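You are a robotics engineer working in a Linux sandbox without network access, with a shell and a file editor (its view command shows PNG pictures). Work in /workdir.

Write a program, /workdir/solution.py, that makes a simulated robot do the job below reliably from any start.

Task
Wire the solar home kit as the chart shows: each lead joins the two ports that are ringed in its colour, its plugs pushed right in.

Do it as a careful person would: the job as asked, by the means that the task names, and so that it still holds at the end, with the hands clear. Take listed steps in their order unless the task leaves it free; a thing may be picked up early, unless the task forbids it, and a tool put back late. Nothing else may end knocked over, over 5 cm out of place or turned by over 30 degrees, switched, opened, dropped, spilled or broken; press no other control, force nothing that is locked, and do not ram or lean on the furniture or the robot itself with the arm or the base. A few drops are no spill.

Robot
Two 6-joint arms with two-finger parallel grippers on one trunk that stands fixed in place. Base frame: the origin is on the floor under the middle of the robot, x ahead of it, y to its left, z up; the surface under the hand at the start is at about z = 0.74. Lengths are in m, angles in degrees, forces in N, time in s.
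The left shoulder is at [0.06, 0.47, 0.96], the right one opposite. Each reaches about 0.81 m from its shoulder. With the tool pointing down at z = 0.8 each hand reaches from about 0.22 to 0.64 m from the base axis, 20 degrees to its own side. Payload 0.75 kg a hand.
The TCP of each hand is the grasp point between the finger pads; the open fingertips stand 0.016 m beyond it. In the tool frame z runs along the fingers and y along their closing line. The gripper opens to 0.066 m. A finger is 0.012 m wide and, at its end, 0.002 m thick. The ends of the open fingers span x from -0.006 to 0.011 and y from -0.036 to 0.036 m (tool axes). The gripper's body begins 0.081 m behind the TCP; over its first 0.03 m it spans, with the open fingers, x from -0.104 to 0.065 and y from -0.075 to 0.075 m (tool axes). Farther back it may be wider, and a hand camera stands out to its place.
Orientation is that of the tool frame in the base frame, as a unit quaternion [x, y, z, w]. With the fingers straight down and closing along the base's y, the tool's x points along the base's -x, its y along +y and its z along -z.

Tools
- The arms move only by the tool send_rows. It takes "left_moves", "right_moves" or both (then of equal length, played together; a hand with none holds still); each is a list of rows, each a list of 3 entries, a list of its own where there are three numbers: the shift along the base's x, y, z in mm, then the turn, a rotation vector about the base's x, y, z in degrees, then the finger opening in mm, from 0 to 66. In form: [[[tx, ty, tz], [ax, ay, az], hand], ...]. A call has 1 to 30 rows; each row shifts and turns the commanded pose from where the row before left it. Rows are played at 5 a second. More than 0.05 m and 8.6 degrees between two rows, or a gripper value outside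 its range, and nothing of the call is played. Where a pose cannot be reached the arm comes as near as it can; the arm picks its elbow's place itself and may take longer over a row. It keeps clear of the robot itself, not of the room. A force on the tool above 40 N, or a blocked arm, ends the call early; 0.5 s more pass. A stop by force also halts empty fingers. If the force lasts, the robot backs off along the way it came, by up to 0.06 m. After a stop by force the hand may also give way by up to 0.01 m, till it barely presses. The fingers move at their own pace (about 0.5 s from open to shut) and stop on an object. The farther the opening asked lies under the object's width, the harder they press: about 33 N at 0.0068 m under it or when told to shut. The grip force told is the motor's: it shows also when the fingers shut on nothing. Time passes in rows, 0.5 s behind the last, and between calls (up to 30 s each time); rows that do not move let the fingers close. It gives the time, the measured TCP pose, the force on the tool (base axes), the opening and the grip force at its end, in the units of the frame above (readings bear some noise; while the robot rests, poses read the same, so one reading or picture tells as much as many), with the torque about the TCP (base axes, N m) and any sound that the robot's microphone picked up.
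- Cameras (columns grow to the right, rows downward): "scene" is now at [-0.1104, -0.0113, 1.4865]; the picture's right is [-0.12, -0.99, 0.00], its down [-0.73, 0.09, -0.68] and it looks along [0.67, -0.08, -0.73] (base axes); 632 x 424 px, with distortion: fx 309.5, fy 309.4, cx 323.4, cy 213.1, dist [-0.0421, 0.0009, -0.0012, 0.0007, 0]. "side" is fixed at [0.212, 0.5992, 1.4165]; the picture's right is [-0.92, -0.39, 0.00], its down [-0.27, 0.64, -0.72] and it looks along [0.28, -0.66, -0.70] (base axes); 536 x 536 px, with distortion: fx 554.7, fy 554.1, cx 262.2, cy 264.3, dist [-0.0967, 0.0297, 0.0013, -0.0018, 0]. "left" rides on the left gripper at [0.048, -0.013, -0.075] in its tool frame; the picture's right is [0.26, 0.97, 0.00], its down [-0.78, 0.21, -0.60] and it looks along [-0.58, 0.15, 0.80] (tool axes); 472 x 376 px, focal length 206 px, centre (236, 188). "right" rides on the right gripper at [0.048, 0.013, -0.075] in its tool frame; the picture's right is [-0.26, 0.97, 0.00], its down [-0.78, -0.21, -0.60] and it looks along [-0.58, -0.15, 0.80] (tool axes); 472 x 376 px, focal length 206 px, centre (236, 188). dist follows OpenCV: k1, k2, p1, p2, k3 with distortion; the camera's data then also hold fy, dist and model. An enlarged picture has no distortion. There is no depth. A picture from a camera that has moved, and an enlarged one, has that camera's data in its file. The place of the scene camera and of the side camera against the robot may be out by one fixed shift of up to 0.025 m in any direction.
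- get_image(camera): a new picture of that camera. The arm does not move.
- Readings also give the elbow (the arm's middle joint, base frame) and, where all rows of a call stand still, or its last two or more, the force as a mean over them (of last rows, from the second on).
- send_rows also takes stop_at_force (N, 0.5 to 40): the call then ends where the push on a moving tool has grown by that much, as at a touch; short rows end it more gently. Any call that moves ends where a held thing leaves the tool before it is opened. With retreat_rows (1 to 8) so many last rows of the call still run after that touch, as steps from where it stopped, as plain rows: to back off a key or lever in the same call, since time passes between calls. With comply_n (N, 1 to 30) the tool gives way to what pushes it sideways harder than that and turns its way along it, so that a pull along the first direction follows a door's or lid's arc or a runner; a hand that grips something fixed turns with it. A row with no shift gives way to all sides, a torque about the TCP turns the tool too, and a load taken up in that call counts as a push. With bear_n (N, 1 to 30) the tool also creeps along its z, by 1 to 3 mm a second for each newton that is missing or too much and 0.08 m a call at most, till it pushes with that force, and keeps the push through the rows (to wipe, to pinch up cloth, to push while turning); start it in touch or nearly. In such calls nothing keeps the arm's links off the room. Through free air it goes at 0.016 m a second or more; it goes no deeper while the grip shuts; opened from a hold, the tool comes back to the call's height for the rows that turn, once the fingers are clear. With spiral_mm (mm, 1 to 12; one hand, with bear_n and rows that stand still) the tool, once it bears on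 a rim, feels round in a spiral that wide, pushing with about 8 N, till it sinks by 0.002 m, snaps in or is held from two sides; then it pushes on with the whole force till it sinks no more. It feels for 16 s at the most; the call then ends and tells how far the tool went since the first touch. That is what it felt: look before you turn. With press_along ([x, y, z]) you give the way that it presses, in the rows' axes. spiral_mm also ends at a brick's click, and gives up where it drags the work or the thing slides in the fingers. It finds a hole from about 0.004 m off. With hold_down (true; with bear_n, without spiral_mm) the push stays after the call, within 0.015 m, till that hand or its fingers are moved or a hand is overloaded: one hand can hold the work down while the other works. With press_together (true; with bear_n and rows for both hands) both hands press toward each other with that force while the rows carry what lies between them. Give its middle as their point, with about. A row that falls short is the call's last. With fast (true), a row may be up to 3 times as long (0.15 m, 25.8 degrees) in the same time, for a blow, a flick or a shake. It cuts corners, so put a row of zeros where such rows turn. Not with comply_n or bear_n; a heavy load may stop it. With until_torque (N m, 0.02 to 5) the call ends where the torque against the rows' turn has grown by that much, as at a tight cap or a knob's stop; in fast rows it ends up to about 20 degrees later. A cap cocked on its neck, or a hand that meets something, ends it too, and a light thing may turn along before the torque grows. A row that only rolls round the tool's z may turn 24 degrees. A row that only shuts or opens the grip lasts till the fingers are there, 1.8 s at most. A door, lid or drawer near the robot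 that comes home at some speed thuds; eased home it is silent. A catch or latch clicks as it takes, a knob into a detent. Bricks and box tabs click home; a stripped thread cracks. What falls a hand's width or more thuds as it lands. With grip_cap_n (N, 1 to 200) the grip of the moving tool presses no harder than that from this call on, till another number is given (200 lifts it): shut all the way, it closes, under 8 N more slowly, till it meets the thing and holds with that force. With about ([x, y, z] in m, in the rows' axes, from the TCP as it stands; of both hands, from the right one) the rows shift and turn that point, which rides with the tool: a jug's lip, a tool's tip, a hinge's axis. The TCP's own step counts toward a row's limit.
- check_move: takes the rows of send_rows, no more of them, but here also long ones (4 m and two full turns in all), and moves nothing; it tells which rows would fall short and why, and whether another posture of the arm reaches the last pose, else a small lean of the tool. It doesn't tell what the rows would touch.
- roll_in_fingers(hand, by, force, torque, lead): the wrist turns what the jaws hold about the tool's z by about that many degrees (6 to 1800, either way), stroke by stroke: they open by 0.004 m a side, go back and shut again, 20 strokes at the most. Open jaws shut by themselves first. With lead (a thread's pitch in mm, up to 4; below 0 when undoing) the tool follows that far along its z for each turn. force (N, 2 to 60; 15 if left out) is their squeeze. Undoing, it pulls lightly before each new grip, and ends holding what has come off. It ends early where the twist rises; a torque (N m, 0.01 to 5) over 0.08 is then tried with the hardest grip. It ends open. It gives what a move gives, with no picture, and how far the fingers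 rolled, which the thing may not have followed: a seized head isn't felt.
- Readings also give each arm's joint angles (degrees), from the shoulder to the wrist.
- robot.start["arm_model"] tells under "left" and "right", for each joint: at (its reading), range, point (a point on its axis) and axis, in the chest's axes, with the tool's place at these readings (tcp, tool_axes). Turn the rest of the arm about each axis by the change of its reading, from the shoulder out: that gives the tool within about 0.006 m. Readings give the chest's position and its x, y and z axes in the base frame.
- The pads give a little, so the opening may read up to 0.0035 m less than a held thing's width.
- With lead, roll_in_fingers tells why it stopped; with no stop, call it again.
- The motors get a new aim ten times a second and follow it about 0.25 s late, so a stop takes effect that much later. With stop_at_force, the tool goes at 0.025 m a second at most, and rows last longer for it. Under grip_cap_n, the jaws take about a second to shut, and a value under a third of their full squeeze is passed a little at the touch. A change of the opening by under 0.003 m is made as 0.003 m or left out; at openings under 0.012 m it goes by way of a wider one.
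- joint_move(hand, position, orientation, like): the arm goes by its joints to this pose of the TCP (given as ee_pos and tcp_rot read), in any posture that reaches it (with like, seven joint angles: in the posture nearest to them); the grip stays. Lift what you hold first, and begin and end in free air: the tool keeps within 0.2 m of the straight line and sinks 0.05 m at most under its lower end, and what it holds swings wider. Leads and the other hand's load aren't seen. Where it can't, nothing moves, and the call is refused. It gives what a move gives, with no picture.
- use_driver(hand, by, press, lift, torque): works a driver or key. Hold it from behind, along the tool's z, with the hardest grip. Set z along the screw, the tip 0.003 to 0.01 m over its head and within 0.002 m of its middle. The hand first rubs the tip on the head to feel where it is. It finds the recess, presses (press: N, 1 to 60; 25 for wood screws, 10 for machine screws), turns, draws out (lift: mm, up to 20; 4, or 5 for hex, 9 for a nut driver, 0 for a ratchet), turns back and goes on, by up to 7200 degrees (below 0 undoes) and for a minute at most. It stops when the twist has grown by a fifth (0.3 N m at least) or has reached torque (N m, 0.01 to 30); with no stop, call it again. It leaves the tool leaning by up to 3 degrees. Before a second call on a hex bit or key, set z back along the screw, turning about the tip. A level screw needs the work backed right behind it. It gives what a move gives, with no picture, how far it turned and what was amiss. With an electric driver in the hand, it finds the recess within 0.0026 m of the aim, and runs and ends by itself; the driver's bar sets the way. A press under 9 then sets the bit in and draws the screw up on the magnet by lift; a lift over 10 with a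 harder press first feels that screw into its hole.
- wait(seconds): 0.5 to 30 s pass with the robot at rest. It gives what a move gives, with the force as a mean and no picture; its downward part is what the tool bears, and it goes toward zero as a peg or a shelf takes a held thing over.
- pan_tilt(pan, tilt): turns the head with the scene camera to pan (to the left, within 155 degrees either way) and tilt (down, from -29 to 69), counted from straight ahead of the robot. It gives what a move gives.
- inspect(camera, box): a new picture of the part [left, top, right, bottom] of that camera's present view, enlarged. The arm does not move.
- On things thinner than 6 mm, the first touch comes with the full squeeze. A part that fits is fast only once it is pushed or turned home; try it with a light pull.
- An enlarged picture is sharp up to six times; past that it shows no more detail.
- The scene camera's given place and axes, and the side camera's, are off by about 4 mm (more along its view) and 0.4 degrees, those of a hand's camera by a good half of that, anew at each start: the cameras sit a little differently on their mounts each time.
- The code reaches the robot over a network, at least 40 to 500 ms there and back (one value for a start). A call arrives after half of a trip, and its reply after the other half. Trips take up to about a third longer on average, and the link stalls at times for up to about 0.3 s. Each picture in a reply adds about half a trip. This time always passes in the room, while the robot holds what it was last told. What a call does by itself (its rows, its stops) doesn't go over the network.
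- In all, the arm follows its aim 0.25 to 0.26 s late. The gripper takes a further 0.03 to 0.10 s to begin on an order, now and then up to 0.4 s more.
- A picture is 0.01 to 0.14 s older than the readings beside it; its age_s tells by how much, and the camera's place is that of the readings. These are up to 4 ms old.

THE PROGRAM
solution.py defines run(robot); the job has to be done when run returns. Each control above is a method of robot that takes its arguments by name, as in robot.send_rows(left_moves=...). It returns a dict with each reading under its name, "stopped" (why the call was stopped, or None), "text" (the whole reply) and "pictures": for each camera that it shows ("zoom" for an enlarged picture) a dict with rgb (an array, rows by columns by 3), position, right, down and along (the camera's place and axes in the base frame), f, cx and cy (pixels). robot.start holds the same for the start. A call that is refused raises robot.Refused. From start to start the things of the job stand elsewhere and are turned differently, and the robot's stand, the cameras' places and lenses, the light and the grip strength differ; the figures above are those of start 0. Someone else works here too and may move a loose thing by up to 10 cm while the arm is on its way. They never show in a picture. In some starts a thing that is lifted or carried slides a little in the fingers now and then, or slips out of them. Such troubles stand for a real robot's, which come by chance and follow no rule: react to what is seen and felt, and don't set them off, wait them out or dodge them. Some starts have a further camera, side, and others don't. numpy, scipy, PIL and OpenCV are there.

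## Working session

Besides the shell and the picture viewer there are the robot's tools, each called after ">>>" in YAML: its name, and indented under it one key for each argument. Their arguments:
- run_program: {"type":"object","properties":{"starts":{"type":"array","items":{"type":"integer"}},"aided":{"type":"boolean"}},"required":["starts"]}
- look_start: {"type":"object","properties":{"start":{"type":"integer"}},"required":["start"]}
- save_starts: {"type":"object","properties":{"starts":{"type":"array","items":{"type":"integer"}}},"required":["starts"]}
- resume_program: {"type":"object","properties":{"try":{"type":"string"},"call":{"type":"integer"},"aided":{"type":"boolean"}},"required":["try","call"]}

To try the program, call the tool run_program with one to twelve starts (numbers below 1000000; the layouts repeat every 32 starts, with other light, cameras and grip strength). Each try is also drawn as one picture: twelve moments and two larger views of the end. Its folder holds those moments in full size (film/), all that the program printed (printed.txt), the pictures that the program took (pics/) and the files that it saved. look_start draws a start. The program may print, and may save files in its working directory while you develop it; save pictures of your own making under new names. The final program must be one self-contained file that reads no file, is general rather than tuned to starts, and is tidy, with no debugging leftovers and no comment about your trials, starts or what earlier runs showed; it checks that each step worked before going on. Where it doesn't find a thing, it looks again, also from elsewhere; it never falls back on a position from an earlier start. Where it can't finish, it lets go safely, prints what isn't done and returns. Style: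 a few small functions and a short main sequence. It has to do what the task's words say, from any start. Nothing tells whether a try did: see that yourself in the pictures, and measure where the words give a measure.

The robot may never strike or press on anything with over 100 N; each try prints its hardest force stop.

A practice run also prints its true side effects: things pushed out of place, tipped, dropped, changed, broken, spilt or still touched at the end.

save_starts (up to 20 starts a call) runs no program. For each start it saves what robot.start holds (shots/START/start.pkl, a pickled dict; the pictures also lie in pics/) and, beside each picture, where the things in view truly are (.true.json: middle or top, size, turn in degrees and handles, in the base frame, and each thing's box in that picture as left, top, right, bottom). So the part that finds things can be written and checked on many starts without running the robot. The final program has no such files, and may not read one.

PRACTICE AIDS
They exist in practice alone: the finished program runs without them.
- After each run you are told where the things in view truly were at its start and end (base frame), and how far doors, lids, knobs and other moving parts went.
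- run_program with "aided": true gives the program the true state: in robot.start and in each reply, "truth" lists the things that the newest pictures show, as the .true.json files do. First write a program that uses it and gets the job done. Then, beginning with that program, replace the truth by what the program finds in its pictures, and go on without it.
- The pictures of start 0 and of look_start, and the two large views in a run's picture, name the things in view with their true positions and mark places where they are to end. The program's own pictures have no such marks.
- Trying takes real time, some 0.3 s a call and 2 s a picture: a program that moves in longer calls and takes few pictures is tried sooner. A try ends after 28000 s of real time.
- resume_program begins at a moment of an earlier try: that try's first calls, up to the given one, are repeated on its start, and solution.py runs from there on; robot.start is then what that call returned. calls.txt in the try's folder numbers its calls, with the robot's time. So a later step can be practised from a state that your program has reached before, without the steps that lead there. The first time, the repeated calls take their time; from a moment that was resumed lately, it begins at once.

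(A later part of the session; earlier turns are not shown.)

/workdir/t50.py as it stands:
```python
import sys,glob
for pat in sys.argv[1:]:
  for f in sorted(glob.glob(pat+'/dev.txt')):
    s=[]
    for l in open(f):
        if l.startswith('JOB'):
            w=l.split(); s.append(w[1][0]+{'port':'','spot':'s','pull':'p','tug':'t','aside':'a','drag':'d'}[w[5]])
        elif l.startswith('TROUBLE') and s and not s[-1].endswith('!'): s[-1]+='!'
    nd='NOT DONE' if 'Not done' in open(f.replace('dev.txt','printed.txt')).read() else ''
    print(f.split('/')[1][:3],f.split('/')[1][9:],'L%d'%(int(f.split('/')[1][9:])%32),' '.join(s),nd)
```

>>> run_program:
  starts: [768,769,770,771,772,773,774,775,776,777,778]

```text
start 768: the program ran to its end; ended at 806 s after 672 calls; force stops 0; side effects: none; picture: runs/052_start768/film.png
truly, at the start (base frame, m): yellow test lead middle [0.37, 0.114, 0.743]; yellow plug middle [0.358, 0.284, 0.746], turned 4.0 degrees; yellow plug middle [0.382, -0.056, 0.746], turned -176.0 degrees; red test lead middle [0.289, 0.067, 0.743]; red plug middle [0.287, 0.237, 0.746], turned 0.0 degrees; red plug middle [0.289, -0.104, 0.746], turned -180.0 degrees; blue test lead middle [0.396, 0.022, 0.743]; blue plug middle [0.404, 0.193, 0.746], turned -3.0 degrees; blue plug middle [0.387, -0.148, 0.746], turned 177.0 degrees; green test lead middle [0.347, -0.092, 0.743]; green plug middle [0.346, 0.078, 0.746], turned 0.0 degrees; green plug middle [0.347, -0.263, 0.746], turned -180.0 degrees; white test lead middle [0.451, 0.032, 0.743]; white plug middle [0.45, 0.202, 0.746], turned 0.0 degrees; white plug middle [0.451, -0.139, 0.746], turned -180.0 degrees; wiring chart middle [0.667, -0.052, 0.904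], turned -94.0 degrees
truly, at the end (base frame, m): yellow test lead middle [0.384, 0.161, 0.756]; yellow plug middle [0.43, 0.284, 0.772], turned -55.0 degrees; yellow plug middle [0.488, 0.084, 0.772], turned -90.0 degrees; red test lead middle [0.395, 0.106, 0.756]; red plug middle [0.481, 0.171, 0.772], turned -82.0 degrees; red plug middle [0.488, 0.05, 0.772], turned -90.0 degrees; blue test lead middle [0.399, -0.034, 0.757]; blue plug middle [0.488, 0.018, 0.772], turned -90.0 degrees; blue plug middle [0.483, -0.116, 0.772], turned -96.0 degrees; green test lead middle [0.393, -0.091, 0.758]; green plug middle [0.488, -0.016, 0.772], turned -90.0 degrees; green plug middle [0.466, -0.191, 0.772], turned -110.0 degrees; white test lead middle [0.384, -0.129, 0.756]; white plug middle [0.487, -0.049, 0.771], turned -91.0 degrees; white plug middle [0.425, -0.257, 0.772], turned -128.0 degrees; lantern cell middle [0.301, -0.581, 0.756], turned -90.0 degrees

start 769: the program ran to its end; ended at 917 s after 765 calls; force stops 0; side effects: none; picture: runs/052_start769/film.png
truly, at the start (base frame, m): yellow test lead middle [0.386, 0.055, 0.744]; yellow plug middle [0.374, 0.226, 0.746], turned 0.0 degrees; yellow plug middle [0.411, -0.114, 0.746], turned -167.0 degrees; red test lead middle [0.314, 0.026, 0.743]; red plug middle [0.319, 0.197, 0.746], turned -2.0 degrees; red plug middle [0.309, -0.145, 0.746], turned 178.0 degrees; blue test lead middle [0.406, -0.063, 0.743]; blue plug middle [0.406, 0.104, 0.746], turned 11.0 degrees; blue plug middle [0.394, -0.232, 0.746], turned 178.0 degrees; green test lead middle [0.351, -0.07, 0.743]; green plug middle [0.345, 0.1, 0.746], turned 2.0 degrees; green plug middle [0.356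, -0.241, 0.746], turned -178.0 degrees; white test lead middle [0.448, 0.055, 0.743]; white plug middle [0.456, 0.225, 0.746], turned -3.0 degrees; white plug middle [0.439, -0.116, 0.746], turned 177.0 degrees; wiring chart middle [0.683, -0.043, 0.904], turned -88.0 degrees
truly, at the end (base frame, m): yellow test lead middle [0.384, 0.162, 0.756]; yellow plug middle [0.43, 0.284, 0.772], turned -55.0 degrees; yellow plug middle [0.488, 0.084, 0.772], turned -90.0 degrees; red test lead middle [0.395, 0.106, 0.758]; red plug middle [0.481, 0.171, 0.772], turned -83.0 degrees; red plug middle [0.488, 0.051, 0.772], turned -90.0 degrees; blue test lead middle [0.417, -0.015, 0.759]; blue plug middle [0.488, 0.018, 0.772], turned -92.0 degrees; blue plug middle [0.483, -0.116, 0.772], turned -97.0 degrees; green test lead middle [0.393, -0.09, 0.759]; green plug middle [0.488, -0.016, 0.772], turned -89.0 degrees; green plug middle [0.465, -0.191, 0.773], turned -110.0 degrees; white test lead middle [0.385, -0.128, 0.755]; white plug middle [0.488, -0.049, 0.772], turned -90.0 degrees; white plug middle [0.425, -0.257, 0.772], turned -128.0 degrees; lantern cell middle [0.301, -0.581, 0.756], turned -90.0 degrees

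start 770: the program ran to its end; ended at 798 s after 662 calls; force stops 0; side effects: none; picture: runs/052_start770/film.png
truly, at the start (base frame, m): yellow test lead middle [0.392, 0.032, 0.743]; yellow plug middle [0.383, 0.202, 0.746], turned 3.0 degrees; yellow plug middle [0.4, -0.139, 0.746], turned -177.0 degrees; red test lead middle [0.307, -0.018, 0.743]; red plug middle [0.326, 0.151, 0.746], turned -7.0 degrees; red plug middle [0.287, -0.188, 0.746], turned 173.0 degrees; blue test lead middle [0.419, -0.09, 0.743]; blue plug middle [0.424, 0.081, 0.746], turned -2.0 degrees; blue plug middle [0.411, -0.261, 0.746], turned 178.0 degrees; green test lead middle [0.348, -0.057, 0.743]; green plug middle [0.358, 0.113, 0.746], turned -4.0 degrees; green plug middle [0.336, -0.227, 0.746], turned 176.0 degrees; white test lead middle [0.454, -0.021, 0.743]; white plug middle [0.456, 0.149, 0.746], turned -1.0 degrees; white plug middle [0.451, -0.192, 0.746], turned 179.0 degrees; wiring chart middle [0.673, -0.092, 0.904], turned -88.0 degrees
truly, at the end (base frame, m): yellow test lead middle [0.384, 0.111, 0.756]; yellow plug middle [0.43, 0.234, 0.772], turned -55.0 degrees; yellow plug middle [0.488, 0.034, 0.772], turned -90.0 degrees; red test lead middle [0.395, 0.056, 0.756]; red plug middle [0.481, 0.121, 0.772], turned -82.0 degrees; red plug middle [0.488, 0.0, 0.772], turned -90.0 degrees; blue test lead middle [0.396, -0.097, 0.758]; blue plug middle [0.488, -0.033, 0.772], turned -90.0 degrees; blue plug middle [0.483, -0.166, 0.772], turned -96.0 degrees; green test lead middle [0.393, -0.142, 0.759]; green plug middle [0.488, -0.065, 0.772], turned -90.0 degrees; green plug middle [0.465, -0.241, 0.772], turned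 -110.0 degrees; white test lead middle [0.384, -0.178, 0.756]; white plug middle [0.487, -0.099, 0.772], turned -90.0 degrees; white plug middle [0.425, -0.307, 0.772], turned -128.0 degrees; lantern cell middle [0.301, -0.631, 0.756], turned -90.0 degrees
truly, parts that move: white flat box right front ear turns from 90 (shut) to 0 (open) degrees: -0 at the start, -0 to -0 on the way, -0 at the end
something keeps the fingers off the plug

start 771: the program ran to its end; ended at 894 s after 816 calls; force stops 0; side effects: none; picture: runs/052_start771/film.png
truly, at the start (base frame, m): yellow test lead middle [0.432, -0.045, 0.743]; yellow plug middle [0.416, 0.125, 0.746], turned 5.0 degrees; yellow plug middle [0.447, -0.215, 0.746], turned -175.0 degrees; red test lead middle [0.376, -0.01, 0.743]; red plug middle [0.364, 0.16, 0.746], turned 4.0 degrees; red plug middle [0.402, -0.178, 0.746], turned -164.0 degrees; blue test lead middle [0.47, -0.143, 0.743]; blue plug middle [0.465, 0.028, 0.746], turned 2.0 degrees; blue plug middle [0.474, -0.314, 0.746], turned -178.0 degrees; green test lead middle [0.387, -0.147, 0.743]; green plug middle [0.414, 0.022, 0.746], turned -9.0 degrees; green plug middle [0.36, -0.316, 0.746], turned 172.0 degrees; white test lead middle [0.508, -0.055, 0.743]; white plug middle [0.498, 0.115, 0.746], turned 3.0 degrees; white plug middle [0.517, -0.225, 0.746], turned -177.0 degrees; wiring chart middle [0.735, -0.181, 0.904], turned -88.0 degrees
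truly, at the end (base frame, m): yellow test lead middle [0.434, 0.061, 0.756]; yellow plug middle [0.48, 0.184, 0.772], turned -55.0 degrees; yellow plug middle [0.537, -0.017, 0.771], turned -91.0 degrees; red test lead middle [0.445, 0.009, 0.757]; red plug middle [0.531, 0.071, 0.772], turned -83.0 degrees; red plug middle [0.538, -0.049, 0.772], turned -90.0 degrees; blue test lead middle [0.448, -0.135, 0.757]; blue plug middle [0.538, -0.082, 0.772], turned -90.0 degrees; blue plug middle [0.532, -0.216, 0.772], turned -97.0 degrees; green test lead middle [0.447, -0.181, 0.759]; green plug middle [0.538, -0.115, 0.771], turned -90.0 degrees; green plug middle [0.516, -0.29, 0.772], turned -111.0 degrees; white test lead middle [0.435, -0.226, 0.755]; white plug middle [0.537, -0.149, 0.772], turned -90.0 degrees; white plug middle [0.476, -0.357, 0.772], turned -129.0 degrees; lantern cell middle [0.351, -0.681, 0.756], turned -90.0 degrees
truly, parts that move: white flat box right front ear turns from 90 (shut) to 0 (open) degrees: -0 at the start, -0 to -0 on the way, -0 at the end

start 772: the program ran to its end; ended at 794 s after 670 calls; force stops 0; side effects: none; picture: runs/052_start772/film.png
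truly, at the start (base frame, m): yellow test lead middle [0.378, 0.102, 0.743]; yellow plug middle [0.381, 0.272, 0.746], turned -1.0 degrees; yellow plug middle [0.374, -0.069, 0.746], turned 179.0 degrees; red test lead middle [0.323, 0.116, 0.743]; red plug middle [0.315, 0.286, 0.746], turned 3.0 degrees; red plug middle [0.331, -0.055, 0.746], turned -177.0 degrees; blue test lead middle [0.415, -0.055, 0.743]; blue plug middle [0.423, 0.116, 0.746], turned -3.0 degrees; blue plug middle [0.407, -0.225, 0.746], turned 177.0 degrees; green test lead middle [0.356, -0.014, 0.743]; green plug middle [0.359, 0.156, 0.746], turned -1.0 degrees; green plug middle [0.352, -0.185, 0.746], turned 179.0 degrees; white test lead middle [0.455, 0.092, 0.743]; white plug middle [0.453, 0.262, 0.746], turned 1.0 degrees; white plug middle [0.456, -0.079, 0.746], turned -179.0 degrees; box leaflet middle [0.696, 0.553, 0.873], turned -90.0 degrees
truly, at the end (base frame, m): yellow test lead middle [0.384, 0.211, 0.756]; yellow plug middle [0.43, 0.334, 0.772], turned -55.0 degrees; yellow plug middle [0.488, 0.134, 0.772], turned -90.0 degrees; red test lead middle [0.395, 0.156, 0.756]; red plug middle [0.481, 0.221, 0.771], turned -82.0 degrees; red plug middle [0.488, 0.1, 0.771], turned -90.0 degrees; blue test lead middle [0.398, 0.012, 0.756]; blue plug middle [0.488, 0.068, 0.772], turned -91.0 degrees; blue plug middle [0.483, -0.066, 0.772], turned -96.0 degrees; green test lead middle [0.393, -0.04, 0.758]; green plug middle [0.488, 0.035, 0.772], turned -90.0 degrees; green plug middle [0.466, -0.141, 0.772], turned -110.0 degrees; white test lead middle [0.399, -0.071, 0.76]; white plug middle [0.487, 0.001, 0.772], turned -90.0 degrees; white plug middle [0.425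, -0.207, 0.773], turned -127.0 degrees; lantern cell middle [0.301, -0.531, 0.756], turned -90.0 degrees

start 773: the program ran to its end; ended at 1143 s after 721 calls; force stops 0; side effects: none; picture: runs/052_start773/film.png
truly, at the start (base frame, m): yellow test lead middle [0.395, 0.053, 0.743]; yellow plug middle [0.406, 0.223, 0.746], turned -4.0 degrees; yellow plug middle [0.383, -0.117, 0.746], turned 176.0 degrees; red test lead middle [0.299, 0.014, 0.743]; red plug middle [0.288, 0.184, 0.746], turned 3.0 degrees; red plug middle [0.309, -0.157, 0.746], turned -177.0 degrees; blue test lead middle [0.421, -0.108, 0.743]; blue plug middle [0.466, 0.056, 0.746], turned -14.0 degrees; blue plug middle [0.373, -0.272, 0.746], turned 164.0 degrees; green test lead middle [0.358, -0.016, 0.743]; green plug middle [0.35, 0.154, 0.746], turned 3.0 degrees; green plug middle [0.366, -0.187, 0.746], turned -177.0 degrees; white test lead middle [0.438, 0.052, 0.743]; white plug middle [0.442, 0.222, 0.746], turned -1.0 degrees; white plug middle [0.437, -0.119, 0.746], turned -178.0 degrees
truly, at the end (base frame, m): yellow test lead middle [0.384, 0.161, 0.756]; yellow plug middle [0.43, 0.284, 0.772], turned -55.0 degrees; yellow plug middle [0.488, 0.084, 0.772], turned -90.0 degrees; red test lead middle [0.395, 0.105, 0.759]; red plug middle [0.481, 0.171, 0.772], turned -82.0 degrees; red plug middle [0.487, 0.05, 0.773], turned -89.0 degrees; blue test lead middle [0.398, -0.039, 0.757]; blue plug middle [0.487, 0.018, 0.773], turned -90.0 degrees; blue plug middle [0.483, -0.116, 0.772], turned -95.0 degrees; green test lead middle [0.393, -0.09, 0.759]; green plug middle [0.488, -0.016, 0.772], turned -90.0 degrees; green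 plug middle [0.465, -0.191, 0.772], turned -110.0 degrees; white test lead middle [0.384, -0.127, 0.756]; white plug middle [0.487, -0.049, 0.772], turned -90.0 degrees; white plug middle [0.426, -0.256, 0.772], turned -129.0 degrees; lantern cell middle [0.301, -0.581, 0.756], turned -90.0 degrees
truly, parts that move: white flat box right front ear turns from 90 (shut) to 0 (open) degrees: -0 at the start, -0 to -0 on the way, -0 at the end
something keeps the fingers off the plug

start 774: the program ran to its end; ended at 894 s after 667 calls; force stops 0; side effects: none; picture: runs/052_start774/film.png
truly, at the start (base frame, m): yellow test lead middle [0.395, 0.12, 0.743]; yellow plug middle [0.397, 0.29, 0.746], turned -1.0 degrees; yellow plug middle [0.391, -0.051, 0.746], turned 179.0 degrees; red test lead middle [0.327, 0.074, 0.743]; red plug middle [0.327, 0.245, 0.746], turned 0.0 degrees; red plug middle [0.326, -0.097, 0.746], turned 180.0 degrees; blue test lead middle [0.43, 0.031, 0.743]; blue plug middle [0.419, 0.201, 0.746], turned 4.0 degrees; blue plug middle [0.44, -0.14, 0.746], turned -176.0 degrees; green test lead middle [0.365, -0.011, 0.743]; green plug middle [0.347, 0.158, 0.746], turned 6.0 degrees; green plug middle [0.382, -0.181, 0.746], turned -174.0 degrees; white test lead middle [0.458, 0.095, 0.743]; white plug middle [0.466, 0.265, 0.746], turned -3.0 degrees; white plug middle [0.449, -0.076, 0.746], turned 177.0 degrees; wiring chart middle [0.68, 0.103, 0.904], turned -85.0 degrees
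truly, at the end (base frame, m): yellow test lead middle [0.384, 0.213, 0.756]; yellow plug middle [0.43, 0.334, 0.772], turned -55.0 degrees; yellow plug middle [0.488, 0.134, 0.772], turned -90.0 degrees; red test lead middle [0.394, 0.156, 0.756]; red plug middle [0.481, 0.221, 0.771], turned -82.0 degrees; red plug middle [0.487, 0.1, 0.772], turned -90.0 degrees; blue test lead middle [0.397, 0.01, 0.756]; blue plug middle [0.488, 0.068, 0.772], turned -90.0 degrees; blue plug middle [0.483, -0.066, 0.772], turned -96.0 degrees; green test lead middle [0.393, -0.041, 0.759]; green plug middle [0.488, 0.035, 0.771], turned -90.0 degrees; green plug middle [0.465, -0.141, 0.772], turned -109.0 degrees; white test lead middle [0.387, -0.074, 0.756]; white plug middle [0.487, 0.001, 0.772], turned -90.0 degrees; white plug middle [0.425, -0.206, 0.771], turned -128.0 degrees; lantern cell middle [0.301, -0.531, 0.756], turned -90.0 degrees

start 775: the program ran to its end; ended at 837 s after 602 calls; force stops 0; side effects: none; picture: runs/052_start775/film.png
truly, at the start (base frame, m): yellow test lead middle [0.404, 0.062, 0.743]; yellow plug middle [0.426, 0.231, 0.746], turned -6.0 degrees; yellow plug middle [0.382, -0.107, 0.746], turned 175.0 degrees; red test lead middle [0.296, 0.11, 0.743]; red plug middle [0.3, 0.28, 0.746], turned -1.0 degrees; red plug middle [0.296, -0.061, 0.746], turned 180.0 degrees; blue test lead middle [0.409, -0.031, 0.743]; blue plug middle [0.407, 0.14, 0.746], turned 0.0 degrees; blue plug middle [0.407, -0.202, 0.746], turned 180.0 degrees; green test lead middle [0.324, -0.052, 0.743]; green plug middle [0.34, 0.117, 0.746], turned -11.0 degrees; green plug middle [0.332, -0.222, 0.746], turned -174.0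 degrees; white test lead middle [0.456, 0.04, 0.743]; white plug middle [0.461, 0.21, 0.746], turned -2.0 degrees; white plug middle [0.45, -0.131, 0.746], turned 178.0 degrees; wiring chart middle [0.697, 0.01, 0.904], turned -89.0 degrees
truly, at the end (base frame, m): yellow test lead middle [0.384, 0.162, 0.756]; yellow plug middle [0.43, 0.284, 0.772], turned -55.0 degrees; yellow plug middle [0.488, 0.084, 0.772], turned -90.0 degrees; red test lead middle [0.395, 0.106, 0.757]; red plug middle [0.481, 0.171, 0.772], turned -83.0 degrees; red plug middle [0.488, 0.051, 0.772], turned -90.0 degrees; blue test lead middle [0.397, -0.043, 0.757]; blue plug middle [0.488, 0.018, 0.772], turned -90.0 degrees; blue plug middle [0.483, -0.116, 0.772], turned -96.0 degrees; green test lead middle [0.392, -0.09, 0.762]; green plug middle [0.488, -0.015, 0.772], turned -90.0 degrees; green plug middle [0.466, -0.19, 0.772], turned -110.0 degrees; white test lead middle [0.388, -0.127, 0.759]; white plug middle [0.488, -0.049, 0.772], turned -90.0 degrees; white plug middle [0.426, -0.257, 0.772], turned -128.0 degrees; lantern cell middle [0.302, -0.58, 0.756], turned -90.0 degrees
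truly, parts that move: white flat box right front ear turns from 90 (shut) to 0 (open) degrees: -0 at the start, -0 to -0 on the way, -0 at the end

start 776: the program ran to its end; ended at 892 s after 737 calls; force stops 0; side effects: none; picture: runs/052_start776/film.png
truly, at the start (base frame, m): yellow test lead middle [0.373, 0.053, 0.743]; yellow plug middle [0.37, 0.224, 0.746], turned 1.0 degrees; yellow plug middle [0.376, -0.118, 0.746], turned -179.0 degrees; red test lead middle [0.323, 0.116, 0.743]; red plug middle [0.32, 0.286, 0.746], turned 3.0 degrees; red plug middle [0.306, -0.054, 0.746], turned 170.0 degrees; blue test lead middle [0.408, -0.028, 0.743]; blue plug middle [0.418, 0.143, 0.746], turned -4.0 degrees; blue plug middle [0.396, -0.198, 0.746], turned 176.0 degrees; green test lead middle [0.345, -0.077, 0.743]; green plug middle [0.342, 0.093, 0.746], turned 2.0 degrees; green plug middle [0.346, -0.247, 0.746], turned -179.0 degrees; white test lead middle [0.444, 0.055, 0.743]; white plug middle [0.451, 0.225, 0.746], turned -3.0 degrees; white plug middle [0.436, -0.116, 0.746], turned 177.0 degrees; wiring chart middle [0.666, -0.11, 0.904], turned -96.0 degrees
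truly, at the end (base frame, m): yellow test lead middle [0.384, 0.161, 0.757]; yellow plug middle [0.43, 0.284, 0.772], turned -55.0 degrees; yellow plug middle [0.488, 0.084, 0.772], turned -90.0 degrees; red test lead middle [0.394, 0.107, 0.756]; red plug middle [0.481, 0.171, 0.772], turned -83.0 degrees; red plug middle [0.487, 0.051, 0.771], turned -91.0 degrees; blue test lead middle [0.397, -0.041, 0.757]; blue plug middle [0.488, 0.018, 0.772], turned -90.0 degrees; blue plug middle [0.483, -0.116, 0.772], turned -95.0 degrees; green test lead middle [0.393, -0.09, 0.758]; green plug middle [0.487, -0.016, 0.772], turned -90.0 degrees; green plug middle [0.466, -0.191, 0.772], turned -110.0 degrees; white test lead middle [0.385, -0.127, 0.756]; white plug middle [0.488, -0.049, 0.772], turned -90.0 degrees; white plug middle [0.425, -0.257, 0.772], turned -128.0 degrees; lantern cell middle [0.301, -0.581, 0.756], turned -90.0 degrees

start 777: the program ran to its end; ended at 1174 s after 875 calls; force stops 0; side effects: none; picture: runs/052_start777/film.png
truly, at the start (base frame, m): yellow test lead middle [0.396, 0.096, 0.743]; yellow plug middle [0.391, 0.266, 0.746], turned 1.0 degrees; yellow plug middle [0.399, -0.075, 0.746], turned -178.0 degrees; red test lead middle [0.325, 0.1, 0.744]; red plug middle [0.341, 0.268, 0.746], turned -13.0 degrees; red plug middle [0.333, -0.069, 0.746], turned -180.0 degrees; blue test lead middle [0.414, -0.056, 0.743]; blue plug middle [0.419, 0.115, 0.746], turned -2.0 degrees; blue plug middle [0.407, -0.227, 0.746], turned 178.0 degrees; green test lead middle [0.329, 0.007, 0.743]; green plug middle [0.357, 0.173, 0.746], turned -2.0 degrees; green plug middle [0.308, -0.161, 0.746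], turned 177.0 degrees; white test lead middle [0.458, 0.048, 0.743]; white plug middle [0.448, 0.218, 0.746], turned 3.0 degrees; white plug middle [0.467, -0.122, 0.746], turned -177.0 degrees; wiring chart middle [0.691, -0.018, 0.904], turned -91.0 degrees
truly, at the end (base frame, m): yellow test lead middle [0.426, 0.176, 0.762]; yellow plug middle [0.43, 0.284, 0.772], turned -55.0 degrees; yellow plug middle [0.487, 0.084, 0.773], turned -119.0 degrees; red test lead middle [0.395, 0.109, 0.756]; red plug middle [0.481, 0.171, 0.772], turned -4.0 degrees; red plug middle [0.488, 0.051, 0.772], turned -146.0 degrees; blue test lead middle [0.414, -0.024, 0.756]; blue plug middle [0.488, 0.018, 0.772], turned -90.0 degrees; blue plug middle [0.483, -0.116, 0.772], turned -97.0 degrees; green test lead middle [0.394, -0.099, 0.757]; green plug middle [0.488, -0.016, 0.772], turned -90.0 degrees; green plug middle [0.465, -0.191, 0.771], turned -110.0 degrees; white test lead middle [0.391, -0.131, 0.754]; white plug middle [0.487, -0.048, 0.772], turned -90.0 degrees; white plug middle [0.425, -0.257, 0.772], turned -128.0 degrees; lantern cell middle [0.301, -0.581, 0.756], turned -90.0 degrees
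truly, parts that move: white flat box right front ear turns from 90 (shut) to 0 (open) degrees: -0 at the start, -0 to -0 on the way, -0 at the end
the white plug does not line up with its port
something keeps the fingers off the plug
the fingers have not closed on the green plug alone

start 778: the program ran to its end; ended at 803 s after 697 calls; force stops 0; side effects: none; picture: runs/052_start778/film.png
truly, at the start (base frame, m): yellow test lead middle [0.368, 0.11, 0.743]; yellow plug middle [0.364, 0.28, 0.746], turned 1.0 degrees; yellow plug middle [0.371, -0.061, 0.746], turned -179.0 degrees; red test lead middle [0.3, 0.037, 0.743]; red plug middle [0.299, 0.207, 0.746], turned 0.0 degrees; red plug middle [0.3, -0.134, 0.746], turned -180.0 degrees; blue test lead middle [0.415, -0.052, 0.743]; blue plug middle [0.421, 0.118, 0.746], turned -2.0 degrees; blue plug middle [0.408, -0.223, 0.746], turned 178.0 degrees; green test lead middle [0.362, -0.126, 0.743]; green plug middle [0.348, 0.044, 0.746], turned 5.0 degrees; green plug middle [0.376, -0.296, 0.746], turned -175.0 degrees; white test lead middle [0.435, 0.054, 0.743]; white plug middle [0.427, 0.224, 0.746], turned 2.0 degrees; white plug middle [0.442, -0.117, 0.746], turned -178.0 degrees
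truly, at the end (base frame, m): yellow test lead middle [0.384, 0.161, 0.756]; yellow plug middle [0.43, 0.284, 0.772], turned -55.0 degrees; yellow plug middle [0.488, 0.084, 0.772], turned -90.0 degrees; red test lead middle [0.394, 0.106, 0.755]; red plug middle [0.481, 0.171, 0.771], turned -82.0 degrees; red plug middle [0.487, 0.051, 0.771], turned -90.0 degrees; blue test lead middle [0.397, -0.04, 0.757]; blue plug middle [0.488, 0.018, 0.772], turned -90.0 degrees; blue plug middle [0.483, -0.116, 0.772], turned -96.0 degrees; green test lead middle [0.393, -0.091, 0.759]; green plug middle [0.488, -0.015, 0.772], turned -90.0 degrees; green plug middle [0.465, -0.191, 0.772], turned -109.0 degrees; white test lead middle [0.384, -0.129, 0.756]; white plug middle [0.487, -0.049, 0.772], turned -90.0 degrees; white plug middle [0.426, -0.257, 0.772], turned -128.0 degrees; lantern cell middle [0.302, -0.58, 0.756], turned -90.0 degrees
truly, parts that move: white flat box right front ear turns from 90 (shut) to 0 (open) degrees: -0 at the start, -0 to -0 on the way, -0 at the end
```

```bash
cd /workdir; python3 t50.py 'runs/052*'; python3 t52.py 'runs/052*' 2>/dev/null | grep -v anch; ./final.sh | head -1; python3 lint.py; cp solution.py v11/solution_final.py; ./build.sh arm.py job.py
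```

```text
052 768 L0 w w bp bs b b gp gs g g yp y y r r 
052 769 L1 w w w bp b bs b gp gs g g yp y y r r 
052 770 L2 w w bp b b! bt b gp g g yp y y r r 
052 771 L3 w w bp b b g g yp y y rp rp r r r 
052 772 L4 w w bp b b gp gs g g yp y y r r 
052 773 L5 w w bp bs b b! bt b gp gs g g yp y y r r 
052 774 L6 w w bp b b gp gs g g yp y y rp r r 
052 775 L7 w w bp bs b b g g yp y y r r 
052 776 L8 w w w bp bs b b gp gs g g yp y y r r 
052 777 L9 w! w w bp b b g g! gt g! gt g w yp y y rp r r 
052 778 L10 w w bp bs b b gp gs g g yp y y r r 
170 jobs
[('770', 'b', '', []), ('773', 'b', '', []), ('777', 'g', '', []), ('777', 'g', '', [])]
1267 solution.py
unused top ['run']
long plug_outline 27
undefined []
long lines []
```

>>> run_program:
  starts: [779,780,781,782,783,784,785,786,787,788]

```text
start 779: the program ran to its end; ended at 935 s after 681 calls; force stops 0; side effects: none; picture: runs/053_start779/film.png
truly, at the start (base frame, m): yellow test lead middle [0.362, 0.214, 0.743]; yellow plug middle [0.343, 0.383, 0.746], turned 7.0 degrees; yellow plug middle [0.376, 0.043, 0.746], turned -174.0 degrees; red test lead middle [0.298, 0.195, 0.743]; red plug middle [0.287, 0.366, 0.746], turned 3.0 degrees; red plug middle [0.308, 0.025, 0.746], turned -177.0 degrees; blue test lead middle [0.408, 0.059, 0.743]; blue plug middle [0.414, 0.23, 0.746], turned -2.0 degrees; blue plug middle [0.4, -0.111, 0.746], turned 178.0 degrees; green test lead middle [0.348, 0.119, 0.743]; green plug middle [0.347, 0.29, 0.746], turned -2.0 degrees; green plug middle [0.348, -0.052, 0.746], turned -180.0 degrees; white test lead middle [0.434, 0.168, 0.743]; white plug middle [0.424, 0.339, 0.746], turned 3.0 degrees; white plug middle [0.442, -0.002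, 0.746], turned -177.0 degrees; wiring chart middle [0.692, 0.161, 0.904], turned -89.0 degrees
truly, at the end (base frame, m): yellow test lead middle [0.384, 0.262, 0.756]; yellow plug middle [0.43, 0.384, 0.772], turned -55.0 degrees; yellow plug middle [0.488, 0.184, 0.772], turned -90.0 degrees; red test lead middle [0.395, 0.206, 0.757]; red plug middle [0.481, 0.271, 0.772], turned -82.0 degrees; red plug middle [0.488, 0.151, 0.772], turned -90.0 degrees; blue test lead middle [0.396, 0.057, 0.756]; blue plug middle [0.488, 0.118, 0.772], turned -90.0 degrees; blue plug middle [0.482, -0.016, 0.772], turned -97.0 degrees; green test lead middle [0.393, 0.011, 0.758]; green plug middle [0.488, 0.085, 0.772], turned -90.0 degrees; green plug middle [0.465, -0.09, 0.772], turned -111.0 degrees; white test lead middle [0.384, -0.029, 0.756]; white plug middle [0.487, 0.052, 0.772], turned -90.0 degrees; white plug middle [0.425, -0.157, 0.772], turned -128.0 degrees; dimmer board middle [0.315, -0.556, 0.777], turned -90.0 degrees

start 780: the program ran to its end; ended at 919 s after 761 calls; force stops 0; side effects: none; picture: runs/053_start780/film.png
truly, at the start (base frame, m): yellow test lead middle [0.382, 0.073, 0.743]; yellow plug middle [0.366, 0.242, 0.746], turned 7.0 degrees; yellow plug middle [0.389, -0.097, 0.746], turned 178.0 degrees; red test lead middle [0.293, -0.03, 0.743]; red plug middle [0.302, 0.14, 0.746], turned -3.0 degrees; red plug middle [0.282, -0.201, 0.746], turned 177.0 degrees; blue test lead middle [0.411, 0.004, 0.743]; blue plug middle [0.416, 0.176, 0.746], turned -4.0 degrees; blue plug middle [0.4, -0.166, 0.746], turned 172.0 degrees; green test lead middle [0.365, -0.086, 0.743]; green plug middle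 [0.363, 0.085, 0.746], turned 0.0 degrees; green plug middle [0.365, -0.257, 0.746], turned -180.0 degrees; white test lead middle [0.464, 0.058, 0.743]; white plug middle [0.465, 0.228, 0.746], turned 0.0 degrees; white plug middle [0.463, -0.113, 0.746], turned 180.0 degrees; wiring chart middle [0.666, 0.013, 0.904], turned -90.0 degrees
truly, at the end (base frame, m): yellow test lead middle [0.384, 0.162, 0.755]; yellow plug middle [0.43, 0.284, 0.772], turned -55.0 degrees; yellow plug middle [0.488, 0.084, 0.771], turned -90.0 degrees; red test lead middle [0.395, 0.106, 0.756]; red plug middle [0.481, 0.171, 0.772], turned -82.0 degrees; red plug middle [0.488, 0.051, 0.772], turned -90.0 degrees; blue test lead middle [0.397, -0.039, 0.757]; blue plug middle [0.488, 0.018, 0.772], turned -90.0 degrees; blue plug middle [0.483, -0.116, 0.772], turned -96.0 degrees; green test lead middle [0.393, -0.09, 0.759]; green plug middle [0.488, -0.015, 0.772], turned -90.0 degrees; green plug middle [0.466, -0.191, 0.772], turned -109.0 degrees; white test lead middle [0.385, -0.127, 0.756]; white plug middle [0.487, -0.049, 0.772], turned -90.0 degrees; white plug middle [0.426, -0.256, 0.772], turned -129.0 degrees; lantern cell middle [0.302, -0.58, 0.756], turned -90.0 degrees

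start 781: the program ran to its end; ended at 1126 s after 894 calls; force stops 0; side effects: none; picture: runs/053_start781/film.png
truly, at the start (base frame, m): yellow test lead middle [0.473, 0.167, 0.743]; yellow plug middle [0.462, 0.337, 0.746], turned 0.0 degrees; yellow plug middle [0.453, 0.003, 0.746], turned 157.0 degrees; red test lead middle [0.392, 0.16, 0.743]; red plug middle [0.39, 0.329, 0.746], turned -8.0 degrees; red plug middle [0.393, -0.008, 0.746], turned 170.0 degrees; blue test lead middle [0.467, 0.066, 0.743]; blue plug middle [0.429, 0.231, 0.746], turned 19.0 degrees; blue plug middle [0.474, -0.104, 0.746], turned -178.0 degrees; green test lead middle [0.373, 0.068, 0.744]; green plug middle [0.403, 0.236, 0.746], turned -7.0 degrees; green plug middle [0.352, -0.1, 0.746], turned 178.0 degrees; white test lead middle [0.498, 0.133, 0.743]; white plug middle [0.497, 0.303, 0.746], turned 0.0 degrees; white plug middle [0.497, -0.038, 0.746], turned -180.0 degrees; wiring chart middle [0.742, 0.058, 0.904], turned -89.0 degrees
truly, at the end (base frame, m): yellow test lead middle [0.436, 0.259, 0.757]; yellow plug middle [0.48, 0.384, 0.772], turned -48.0 degrees; yellow plug middle [0.537, 0.184, 0.772], turned 76.0 degrees; red test lead middle [0.444, 0.207, 0.758]; red plug middle [0.531, 0.271, 0.773], turned -83.0 degrees; red plug middle [0.537, 0.151, 0.772], turned -90.0 degrees; blue test lead middle [0.454, 0.078, 0.759]; blue plug middle [0.538, 0.118, 0.772], turned -91.0 degrees; blue plug middle [0.533, -0.015, 0.772], turned -98.0 degrees; green test lead middle [0.443, 0.01, 0.76]; green plug middle [0.538, 0.085, 0.772], turned -90.0 degrees; green plug middle [0.515, -0.091, 0.772], turned -110.0 degrees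; white test lead middle [0.44, -0.021, 0.756]; white plug middle [0.537, 0.052, 0.772], turned -90.0 degrees; white plug middle [0.476, -0.156, 0.772], turned -128.0 degrees; dimmer board middle [0.365, -0.557, 0.777], turned -90.0 degrees
truly, parts that move: white flat box right front ear turns from 90 (shut) to 0 (open) degrees: -0 at the start, -0 to -0 on the way, -0 at the end
something holds the right hand back
the fingers have not closed on the blue plug alone

start 782: the program ran to its end; ended at 871 s after 694 calls; force stops 0; side effects: none; picture: runs/053_start782/film.png
truly, at the start (base frame, m): yellow test lead middle [0.325, -0.038, 0.743]; yellow plug middle [0.308, 0.132, 0.746], turned 6.0 degrees; yellow plug middle [0.341, -0.208, 0.746], turned -174.0 degrees; red test lead middle [0.253, -0.026, 0.744]; red plug middle [0.24, 0.144, 0.746], turned 4.0 degrees; red plug middle [0.267, -0.196, 0.746], turned -170.0 degrees; blue test lead middle [0.369, -0.121, 0.743]; blue plug middle [0.367, 0.049, 0.746], turned 0.0 degrees; blue plug middle [0.369, -0.292, 0.746], turned -180.0 degrees; green test lead middle [0.284, -0.202, 0.743]; green plug middle [0.236, -0.039, 0.746], turned 6.0 degrees; green plug middle [0.337, -0.365, 0.746], turned -164.0 degrees; white test lead middle [0.383, -0.049, 0.743]; white plug middle [0.381, 0.122, 0.746], turned 0.0 degrees; white plug middle [0.383, -0.219, 0.746], turned -180.0 degrees; wiring chart middle [0.62, -0.202, 0.904], turned -90.0 degrees
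truly, at the end (base frame, m): yellow test lead middle [0.334, 0.062, 0.756]; yellow plug middle [0.38, 0.184, 0.772], turned -55.0 degrees; yellow plug middle [0.438, -0.016, 0.772], turned -90.0 degrees; red test lead middle [0.345, 0.005, 0.756]; red plug middle [0.431, 0.071, 0.772], turned -82.0 degrees; red plug middle [0.438, -0.049, 0.772], turned -90.0 degrees; blue test lead middle [0.35, -0.131, 0.757]; blue plug middle [0.438, -0.082, 0.772], turned -90.0 degrees; blue plug middle [0.433, -0.215, 0.772], turned -97.0 degrees; green test lead middle [0.347, -0.18, 0.758]; green plug middle [0.438, -0.115, 0.772], turned -90.0 degrees; green plug middle [0.416, -0.289, 0.772], turned -113.0 degrees; white test lead middle [0.335, -0.227, 0.755]; white plug middle [0.437, -0.149, 0.772], turned -90.0 degrees; white plug middle [0.376, -0.357, 0.772], turned -128.0 degrees; lantern cell middle [0.252, -0.68, 0.756], turned -90.0 degrees
truly, parts that move: white flat box right front ear turns from 90 (shut) to 0 (open) degrees: -0 at the start, -0 to -0 on the way, -0 at the end
something holds the left hand back
something holds the right hand back

start 783: the program ran to its end; ended at 1062 s after 870 calls; force stops 0; side effects: none; picture: runs/053_start783/film.png
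truly, at the start (base frame, m): yellow test lead middle [0.394, 0.139, 0.743]; yellow plug middle [0.399, 0.309, 0.746], turned -6.0 degrees; yellow plug middle [0.415, -0.03, 0.746], turned -167.0 degrees; red test lead middle [0.297, 0.078, 0.743]; red plug middle [0.302, 0.249, 0.746], turned -2.0 degrees; red plug middle [0.292, -0.093, 0.746], turned 178.0 degrees; blue test lead middle [0.423, 0.048, 0.743]; blue plug middle [0.419, 0.218, 0.746], turned 1.0 degrees; blue plug middle [0.427, -0.123, 0.746], turned -179.0 degrees; green test lead middle [0.365, 0.026, 0.743]; green plug middle [0.347, 0.195, 0.746], turned 6.0 degrees; green plug middle [0.383, -0.144, 0.746], turned -174.0 degrees; white test lead middle [0.458, 0.103, 0.743]; white plug middle [0.454, 0.273, 0.746], turned 1.0 degrees; white plug middle [0.461, -0.068, 0.746], turned -179.0 degrees; wiring chart middle [0.676, 0.04, 0.904], turned -86.0 degrees
truly, at the end (base frame, m): yellow test lead middle [0.384, 0.212, 0.756]; yellow plug middle [0.43, 0.334, 0.772], turned -55.0 degrees; yellow plug middle [0.488, 0.134, 0.772], turned -90.0 degrees; red test lead middle [0.395, 0.156, 0.757]; red plug middle [0.481, 0.221, 0.772], turned -82.0 degrees; red plug middle [0.488, 0.101, 0.772], turned -90.0 degrees; blue test lead middle [0.404, 0.027, 0.758]; blue plug middle [0.488, 0.068, 0.772], turned -91.0 degrees; blue plug middle [0.483, -0.065, 0.772], turned -98.0 degrees; green test lead middle [0.395, -0.037, 0.756]; green plug middle [0.488, 0.035, 0.772], turned -90.0 degrees; green plug middle [0.466, -0.14, 0.772], turned -110.0 degrees; white test lead middle [0.383, -0.078, 0.757]; white plug middle [0.487, 0.001, 0.771], turned -90.0 degrees; white plug middle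 [0.426, -0.207, 0.772], turned -128.0 degrees; lantern cell middle [0.302, -0.53, 0.756], turned -90.0 degrees
the white plug does not line up with its port
something keeps the fingers off the plug
something keeps the fingers off the plug
something keeps the fingers off the plug
the white plug does not line up with its port

start 784: the program ran to its end; ended at 939 s after 699 calls; force stops 1, the hardest at 40 N; side effects: none; picture: runs/053_start784/film.png
truly, at the start (base frame, m): yellow test lead middle [0.436, 0.111, 0.744]; yellow plug middle [0.409, 0.271, 0.746], turned -13.0 degrees; yellow plug middle [0.47, -0.042, 0.746], turned 165.0 degrees; red test lead middle [0.304, 0.042, 0.743]; red plug middle [0.291, 0.212, 0.746], turned 5.0 degrees; red plug middle [0.313, -0.128, 0.746], turned -176.0 degrees; blue test lead middle [0.386, 0.077, 0.743]; blue plug middle [0.363, 0.246, 0.746], turned 7.0 degrees; blue plug middle [0.407, -0.093, 0.746], turned -172.0 degrees; green test lead middle [0.331, -0.047, 0.743]; green plug middle [0.291, 0.119, 0.746], turned 13.0 degrees; green plug middle [0.37, -0.213, 0.746], turned -167.0 degrees; white test lead middle [0.449, 0.033, 0.743]; white plug middle [0.447, 0.203, 0.746], turned 2.0 degrees; white plug middle [0.447, -0.138, 0.746], turned -180.0 degrees; wiring chart middle [0.668, 0.063, 0.904], turned -89.0 degrees
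truly, at the end (base frame, m): yellow test lead middle [0.385, 0.16, 0.757]; yellow plug middle [0.43, 0.284, 0.772], turned -55.0 degrees; yellow plug middle [0.488, 0.084, 0.772], turned -90.0 degrees; red test lead middle [0.395, 0.107, 0.758]; red plug middle [0.481, 0.171, 0.772], turned -82.0 degrees; red plug middle [0.488, 0.051, 0.772], turned -91.0 degrees; blue test lead middle [0.404, -0.026, 0.757]; blue plug middle [0.488, 0.018, 0.772], turned -91.0 degrees; blue plug middle [0.483, -0.116, 0.772], turned -96.0 degrees; green test lead middle [0.394, -0.088, 0.757]; green plug middle [0.488, -0.015, 0.772], turned -90.0 degrees; green plug middle [0.466, -0.19, 0.772], turned -110.0 degrees; white test lead middle [0.386, -0.125, 0.755]; white plug middle [0.488, -0.049, 0.772], turned -90.0 degrees; white plug middle [0.426, -0.257, 0.772], turned -128.0 degrees; lantern cell middle [0.302, -0.58, 0.756], turned -90.0 degrees
truly, parts that move: white flat box right front ear turns from 90 (shut) to 0 (open) degrees: -0 at the start, -0 to -0 on the way, -0 at the end
stopped in row 2 (left hand): the force on the tool passed its limit at 40 N (the readings are from after the stop); the commanded pose is now the measured one

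start 785: the program ran to its end; ended at 1122 s after 793 calls; force stops 1, the hardest at 40 N; side effects: none; picture: runs/053_start785/film.png
truly, at the start (base frame, m): yellow test lead middle [0.393, 0.067, 0.743]; yellow plug middle [0.402, 0.238, 0.746], turned -3.0 degrees; yellow plug middle [0.382, -0.103, 0.746], turned 177.0 degrees; red test lead middle [0.312, 0.082, 0.743]; red plug middle [0.296, 0.252, 0.746], turned 5.0 degrees; red plug middle [0.328, -0.088, 0.746], turned -175.0 degrees; blue test lead middle [0.415, -0.044, 0.743]; blue plug middle [0.429, 0.126, 0.746], turned -5.0 degrees; blue plug middle [0.4, -0.214, 0.746], turned 175.0 degrees; green test lead middle [0.375, -0.108, 0.743]; green plug middle [0.364, 0.063, 0.746], turned 3.0 degrees; green plug middle [0.383, -0.278, 0.746], turned -177.0 degrees; white test lead middle [0.454, 0.032, 0.743]; white plug middle [0.448, 0.202, 0.746], turned 2.0 degrees; white plug middle [0.459, -0.139, 0.746], turned -178.0 degrees; wiring chart middle [0.678, 0.012, 0.904], turned -85.0 degrees
truly, at the end (base frame, m): yellow test lead middle [0.384, 0.162, 0.756]; yellow plug middle [0.43, 0.284, 0.772], turned -55.0 degrees; yellow plug middle [0.488, 0.084, 0.772], turned -90.0 degrees; red test lead middle [0.395, 0.106, 0.757]; red plug middle [0.481, 0.171, 0.772], turned -82.0 degrees; red plug middle [0.488, 0.051, 0.772], turned -90.0 degrees; blue test lead middle [0.397, -0.041, 0.757]; blue plug middle [0.488, 0.018, 0.772], turned -90.0 degrees; blue plug middle [0.483, -0.116, 0.772], turned -96.0 degrees; green test lead middle [0.393, -0.09, 0.759]; green plug middle [0.488, -0.015, 0.772], turned -90.0 degrees; green plug middle [0.466,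 -0.19, 0.772], turned -110.0 degrees; white test lead middle [0.384, -0.128, 0.756]; white plug middle [0.488, -0.049, 0.772], turned -90.0 degrees; white plug middle [0.425, -0.256, 0.772], turned -128.0 degrees; lantern cell middle [0.302, -0.58, 0.756], turned -90.0 degrees
stopped in row 1 (left hand): the force on the tool passed its limit at 40 N (the readings are from after the stop); the commanded pose is now the measured one

start 786: the program ran to its end; ended at 878 s after 676 calls; force stops 0; side effects: none; picture: runs/053_start786/film.png
truly, at the start (base frame, m): yellow test lead middle [0.372, -0.045, 0.743]; yellow plug middle [0.371, 0.125, 0.746], turned 1.0 degrees; yellow plug middle [0.373, -0.215, 0.746], turned -180.0 degrees; red test lead middle [0.293, 0.002, 0.743]; red plug middle [0.291, 0.173, 0.746], turned 0.0 degrees; red plug middle [0.293, -0.168, 0.746], turned -180.0 degrees; blue test lead middle [0.411, -0.117, 0.743]; blue plug middle [0.414, 0.054, 0.746], turned -1.0 degrees; blue plug middle [0.406, -0.288, 0.746], turned 179.0 degrees; green test lead middle [0.385, -0.207, 0.743]; green plug middle [0.351, -0.04, 0.746], turned 18.0 degrees; green plug middle [0.404, -0.376, 0.746], turned -172.0 degrees; white test lead middle [0.439, -0.048, 0.743]; white plug middle [0.435, 0.122, 0.746], turned 1.0 degrees; white plug middle [0.441, -0.219, 0.746], turned -179.0 degrees; wiring chart middle [0.682, -0.136, 0.904], turned -90.0 degrees
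truly, at the end (base frame, m): yellow test lead middle [0.384, 0.061, 0.756]; yellow plug middle [0.43, 0.184, 0.772], turned -55.0 degrees; yellow plug middle [0.488, -0.016, 0.772], turned -90.0 degrees; red test lead middle [0.395, 0.005, 0.756]; red plug middle [0.481, 0.071, 0.772], turned -82.0 degrees; red plug middle [0.488, -0.05, 0.772], turned -89.0 degrees; blue test lead middle [0.397, -0.141, 0.757]; blue plug middle [0.488, -0.082, 0.772], turned -90.0 degrees; blue plug middle [0.483, -0.216, 0.772], turned -96.0 degrees; green test lead middle [0.393, -0.19, 0.759]; green plug middle [0.488, -0.116, 0.772], turned -90.0 degrees; green plug middle [0.466, -0.291, 0.772], turned -110.0 degrees; white test lead middle [0.388, -0.224, 0.758]; white plug middle [0.488, -0.149, 0.772], turned -90.0 degrees; white plug middle [0.425, -0.357, 0.772], turned -128.0 degrees; lantern cell middle [0.301, -0.681, 0.756], turned -90.0 degrees
truly, parts that move: white flat box right front ear turns from 90 (shut) to 0 (open) degrees: -0 at the start, -0 to -0 on the way, -0 at the end
something holds the left hand back

start 787: the program ran to its end; ended at 1212 s after 740 calls; force stops 0; side effects: none; picture: runs/053_start787/film.png
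truly, at the start (base frame, m): yellow test lead middle [0.321, -0.008, 0.743]; yellow plug middle [0.308, 0.162, 0.746], turned 7.0 degrees; yellow plug middle [0.334, -0.179, 0.746], turned -168.0 degrees; red test lead middle [0.258, 0.015, 0.743]; red plug middle [0.274, 0.185, 0.746], turned -6.0 degrees; red plug middle [0.241, -0.155, 0.746], turned 174.0 degrees; blue test lead middle [0.357, -0.144, 0.744]; blue plug middle [0.361, 0.025, 0.746], turned 2.0 degrees; blue plug middle [0.343, -0.314, 0.746], turned 177.0 degrees; green test lead middle [0.349, -0.146, 0.743]; green plug middle [0.297, 0.016, 0.746], turned 20.0 degrees; green plug middle [0.382, -0.314, 0.746], turned -172.0 degrees; white test lead middle [0.389, -0.049, 0.743]; white plug middle [0.386, 0.121, 0.746], turned 1.0 degrees; white plug middle [0.392, -0.22, 0.746], turned -179.0 degrees; wiring chart middle [0.633, -0.09, 0.904], turned -87.0 degrees
truly, at the end (base frame, m): yellow test lead middle [0.349, 0.063, 0.76]; yellow plug middle [0.38, 0.184, 0.772], turned -54.0 degrees; yellow plug middle [0.438, -0.016, 0.772], turned 81.0 degrees; red test lead middle [0.344, 0.008, 0.764]; red plug middle [0.431, 0.071, 0.772], turned -82.0 degrees; red plug middle [0.438, -0.05, 0.773], turned -90.0 degrees; blue test lead middle [0.346, -0.142, 0.758]; blue plug middle [0.437, -0.083, 0.773], turned -89.0 degrees; blue plug middle [0.432, -0.216, 0.772], turned -97.0 degrees; green test lead middle [0.343, -0.189, 0.762]; green plug middle [0.438, -0.116, 0.773], turned -90.0 degrees; green plug middle [0.415, -0.291, 0.773], turned -110.0 degrees; white test lead middle [0.334, -0.228, 0.756]; white plug middle [0.437, -0.149, 0.773], turned -90.0 degrees; white plug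 middle [0.375, -0.357, 0.771], turned -128.0 degrees; lantern cell middle [0.251, -0.681, 0.756], turned -90.0 degrees
truly, parts that move: white flat box right front ear turns from 90 (shut) to 0 (open) degrees: -0 at the start, -0 to -0 on the way, -0 at the end
the fingers have not closed on the yellow cord alone

start 788: the program ran to its end; ended at 792 s after 725 calls; force stops 1, the hardest at 40 N; side effects: none; picture: runs/053_start788/film.png
truly, at the start (base frame, m): yellow test lead middle [0.444, -0.036, 0.743]; yellow plug middle [0.446, 0.135, 0.746], turned -1.0 degrees; yellow plug middle [0.441, -0.207, 0.746], turned 179.0 degrees; red test lead middle [0.342, -0.098, 0.743]; red plug middle [0.339, 0.073, 0.746], turned 1.0 degrees; red plug middle [0.343, -0.269, 0.746], turned -179.0 degrees; blue test lead middle [0.481, -0.136, 0.743]; blue plug middle [0.48, 0.035, 0.746], turned 0.0 degrees; blue plug middle [0.481, -0.306, 0.746], turned -180.0 degrees; green test lead middle [0.399, -0.079, 0.743]; green plug middle [0.403, 0.092, 0.746], turned -2.0 degrees; green plug middle [0.394, -0.249, 0.746], turned 178.0 degrees; white test lead middle [0.503, -0.047, 0.743]; white plug middle [0.508, 0.123, 0.746], turned -2.0 degrees; white plug middle [0.497, -0.218, 0.746], turned 178.0 degrees; wiring chart middle [0.726, -0.06, 0.904], turned -93.0 degrees
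truly, at the end (base frame, m): yellow test lead middle [0.433, 0.066, 0.756]; yellow plug middle [0.479, 0.185, 0.772], turned -58.0 degrees; yellow plug middle [0.537, -0.016, 0.772], turned -90.0 degrees; red test lead middle [0.444, 0.005, 0.756]; red plug middle [0.531, 0.071, 0.771], turned -83.0 degrees; red plug middle [0.537, -0.05, 0.772], turned -89.0 degrees; blue test lead middle [0.447, -0.142, 0.757]; blue plug middle [0.538, -0.082, 0.772], turned -90.0 degrees; blue plug middle [0.532, -0.216, 0.772], turned -96.0 degrees; green test lead middle [0.443, -0.19, 0.76]; green plug middle [0.538, -0.115, 0.772], turned -91.0 degrees; green plug middle [0.515, -0.291, 0.773], turned -109.0 degrees; white test lead middle [0.435, -0.227, 0.756]; white plug middle [0.537, -0.149, 0.772], turned -90.0 degrees; white plug middle [0.475, -0.357, 0.772], turned -128.0 degrees; lantern cell middle [0.351, -0.681, 0.756], turned -90.0 degrees
truly, parts that move: white flat box right front ear turns from 90 (shut) to 0 (open) degrees: -0 at the start, -0 to -0 on the way, -0 at the end
```

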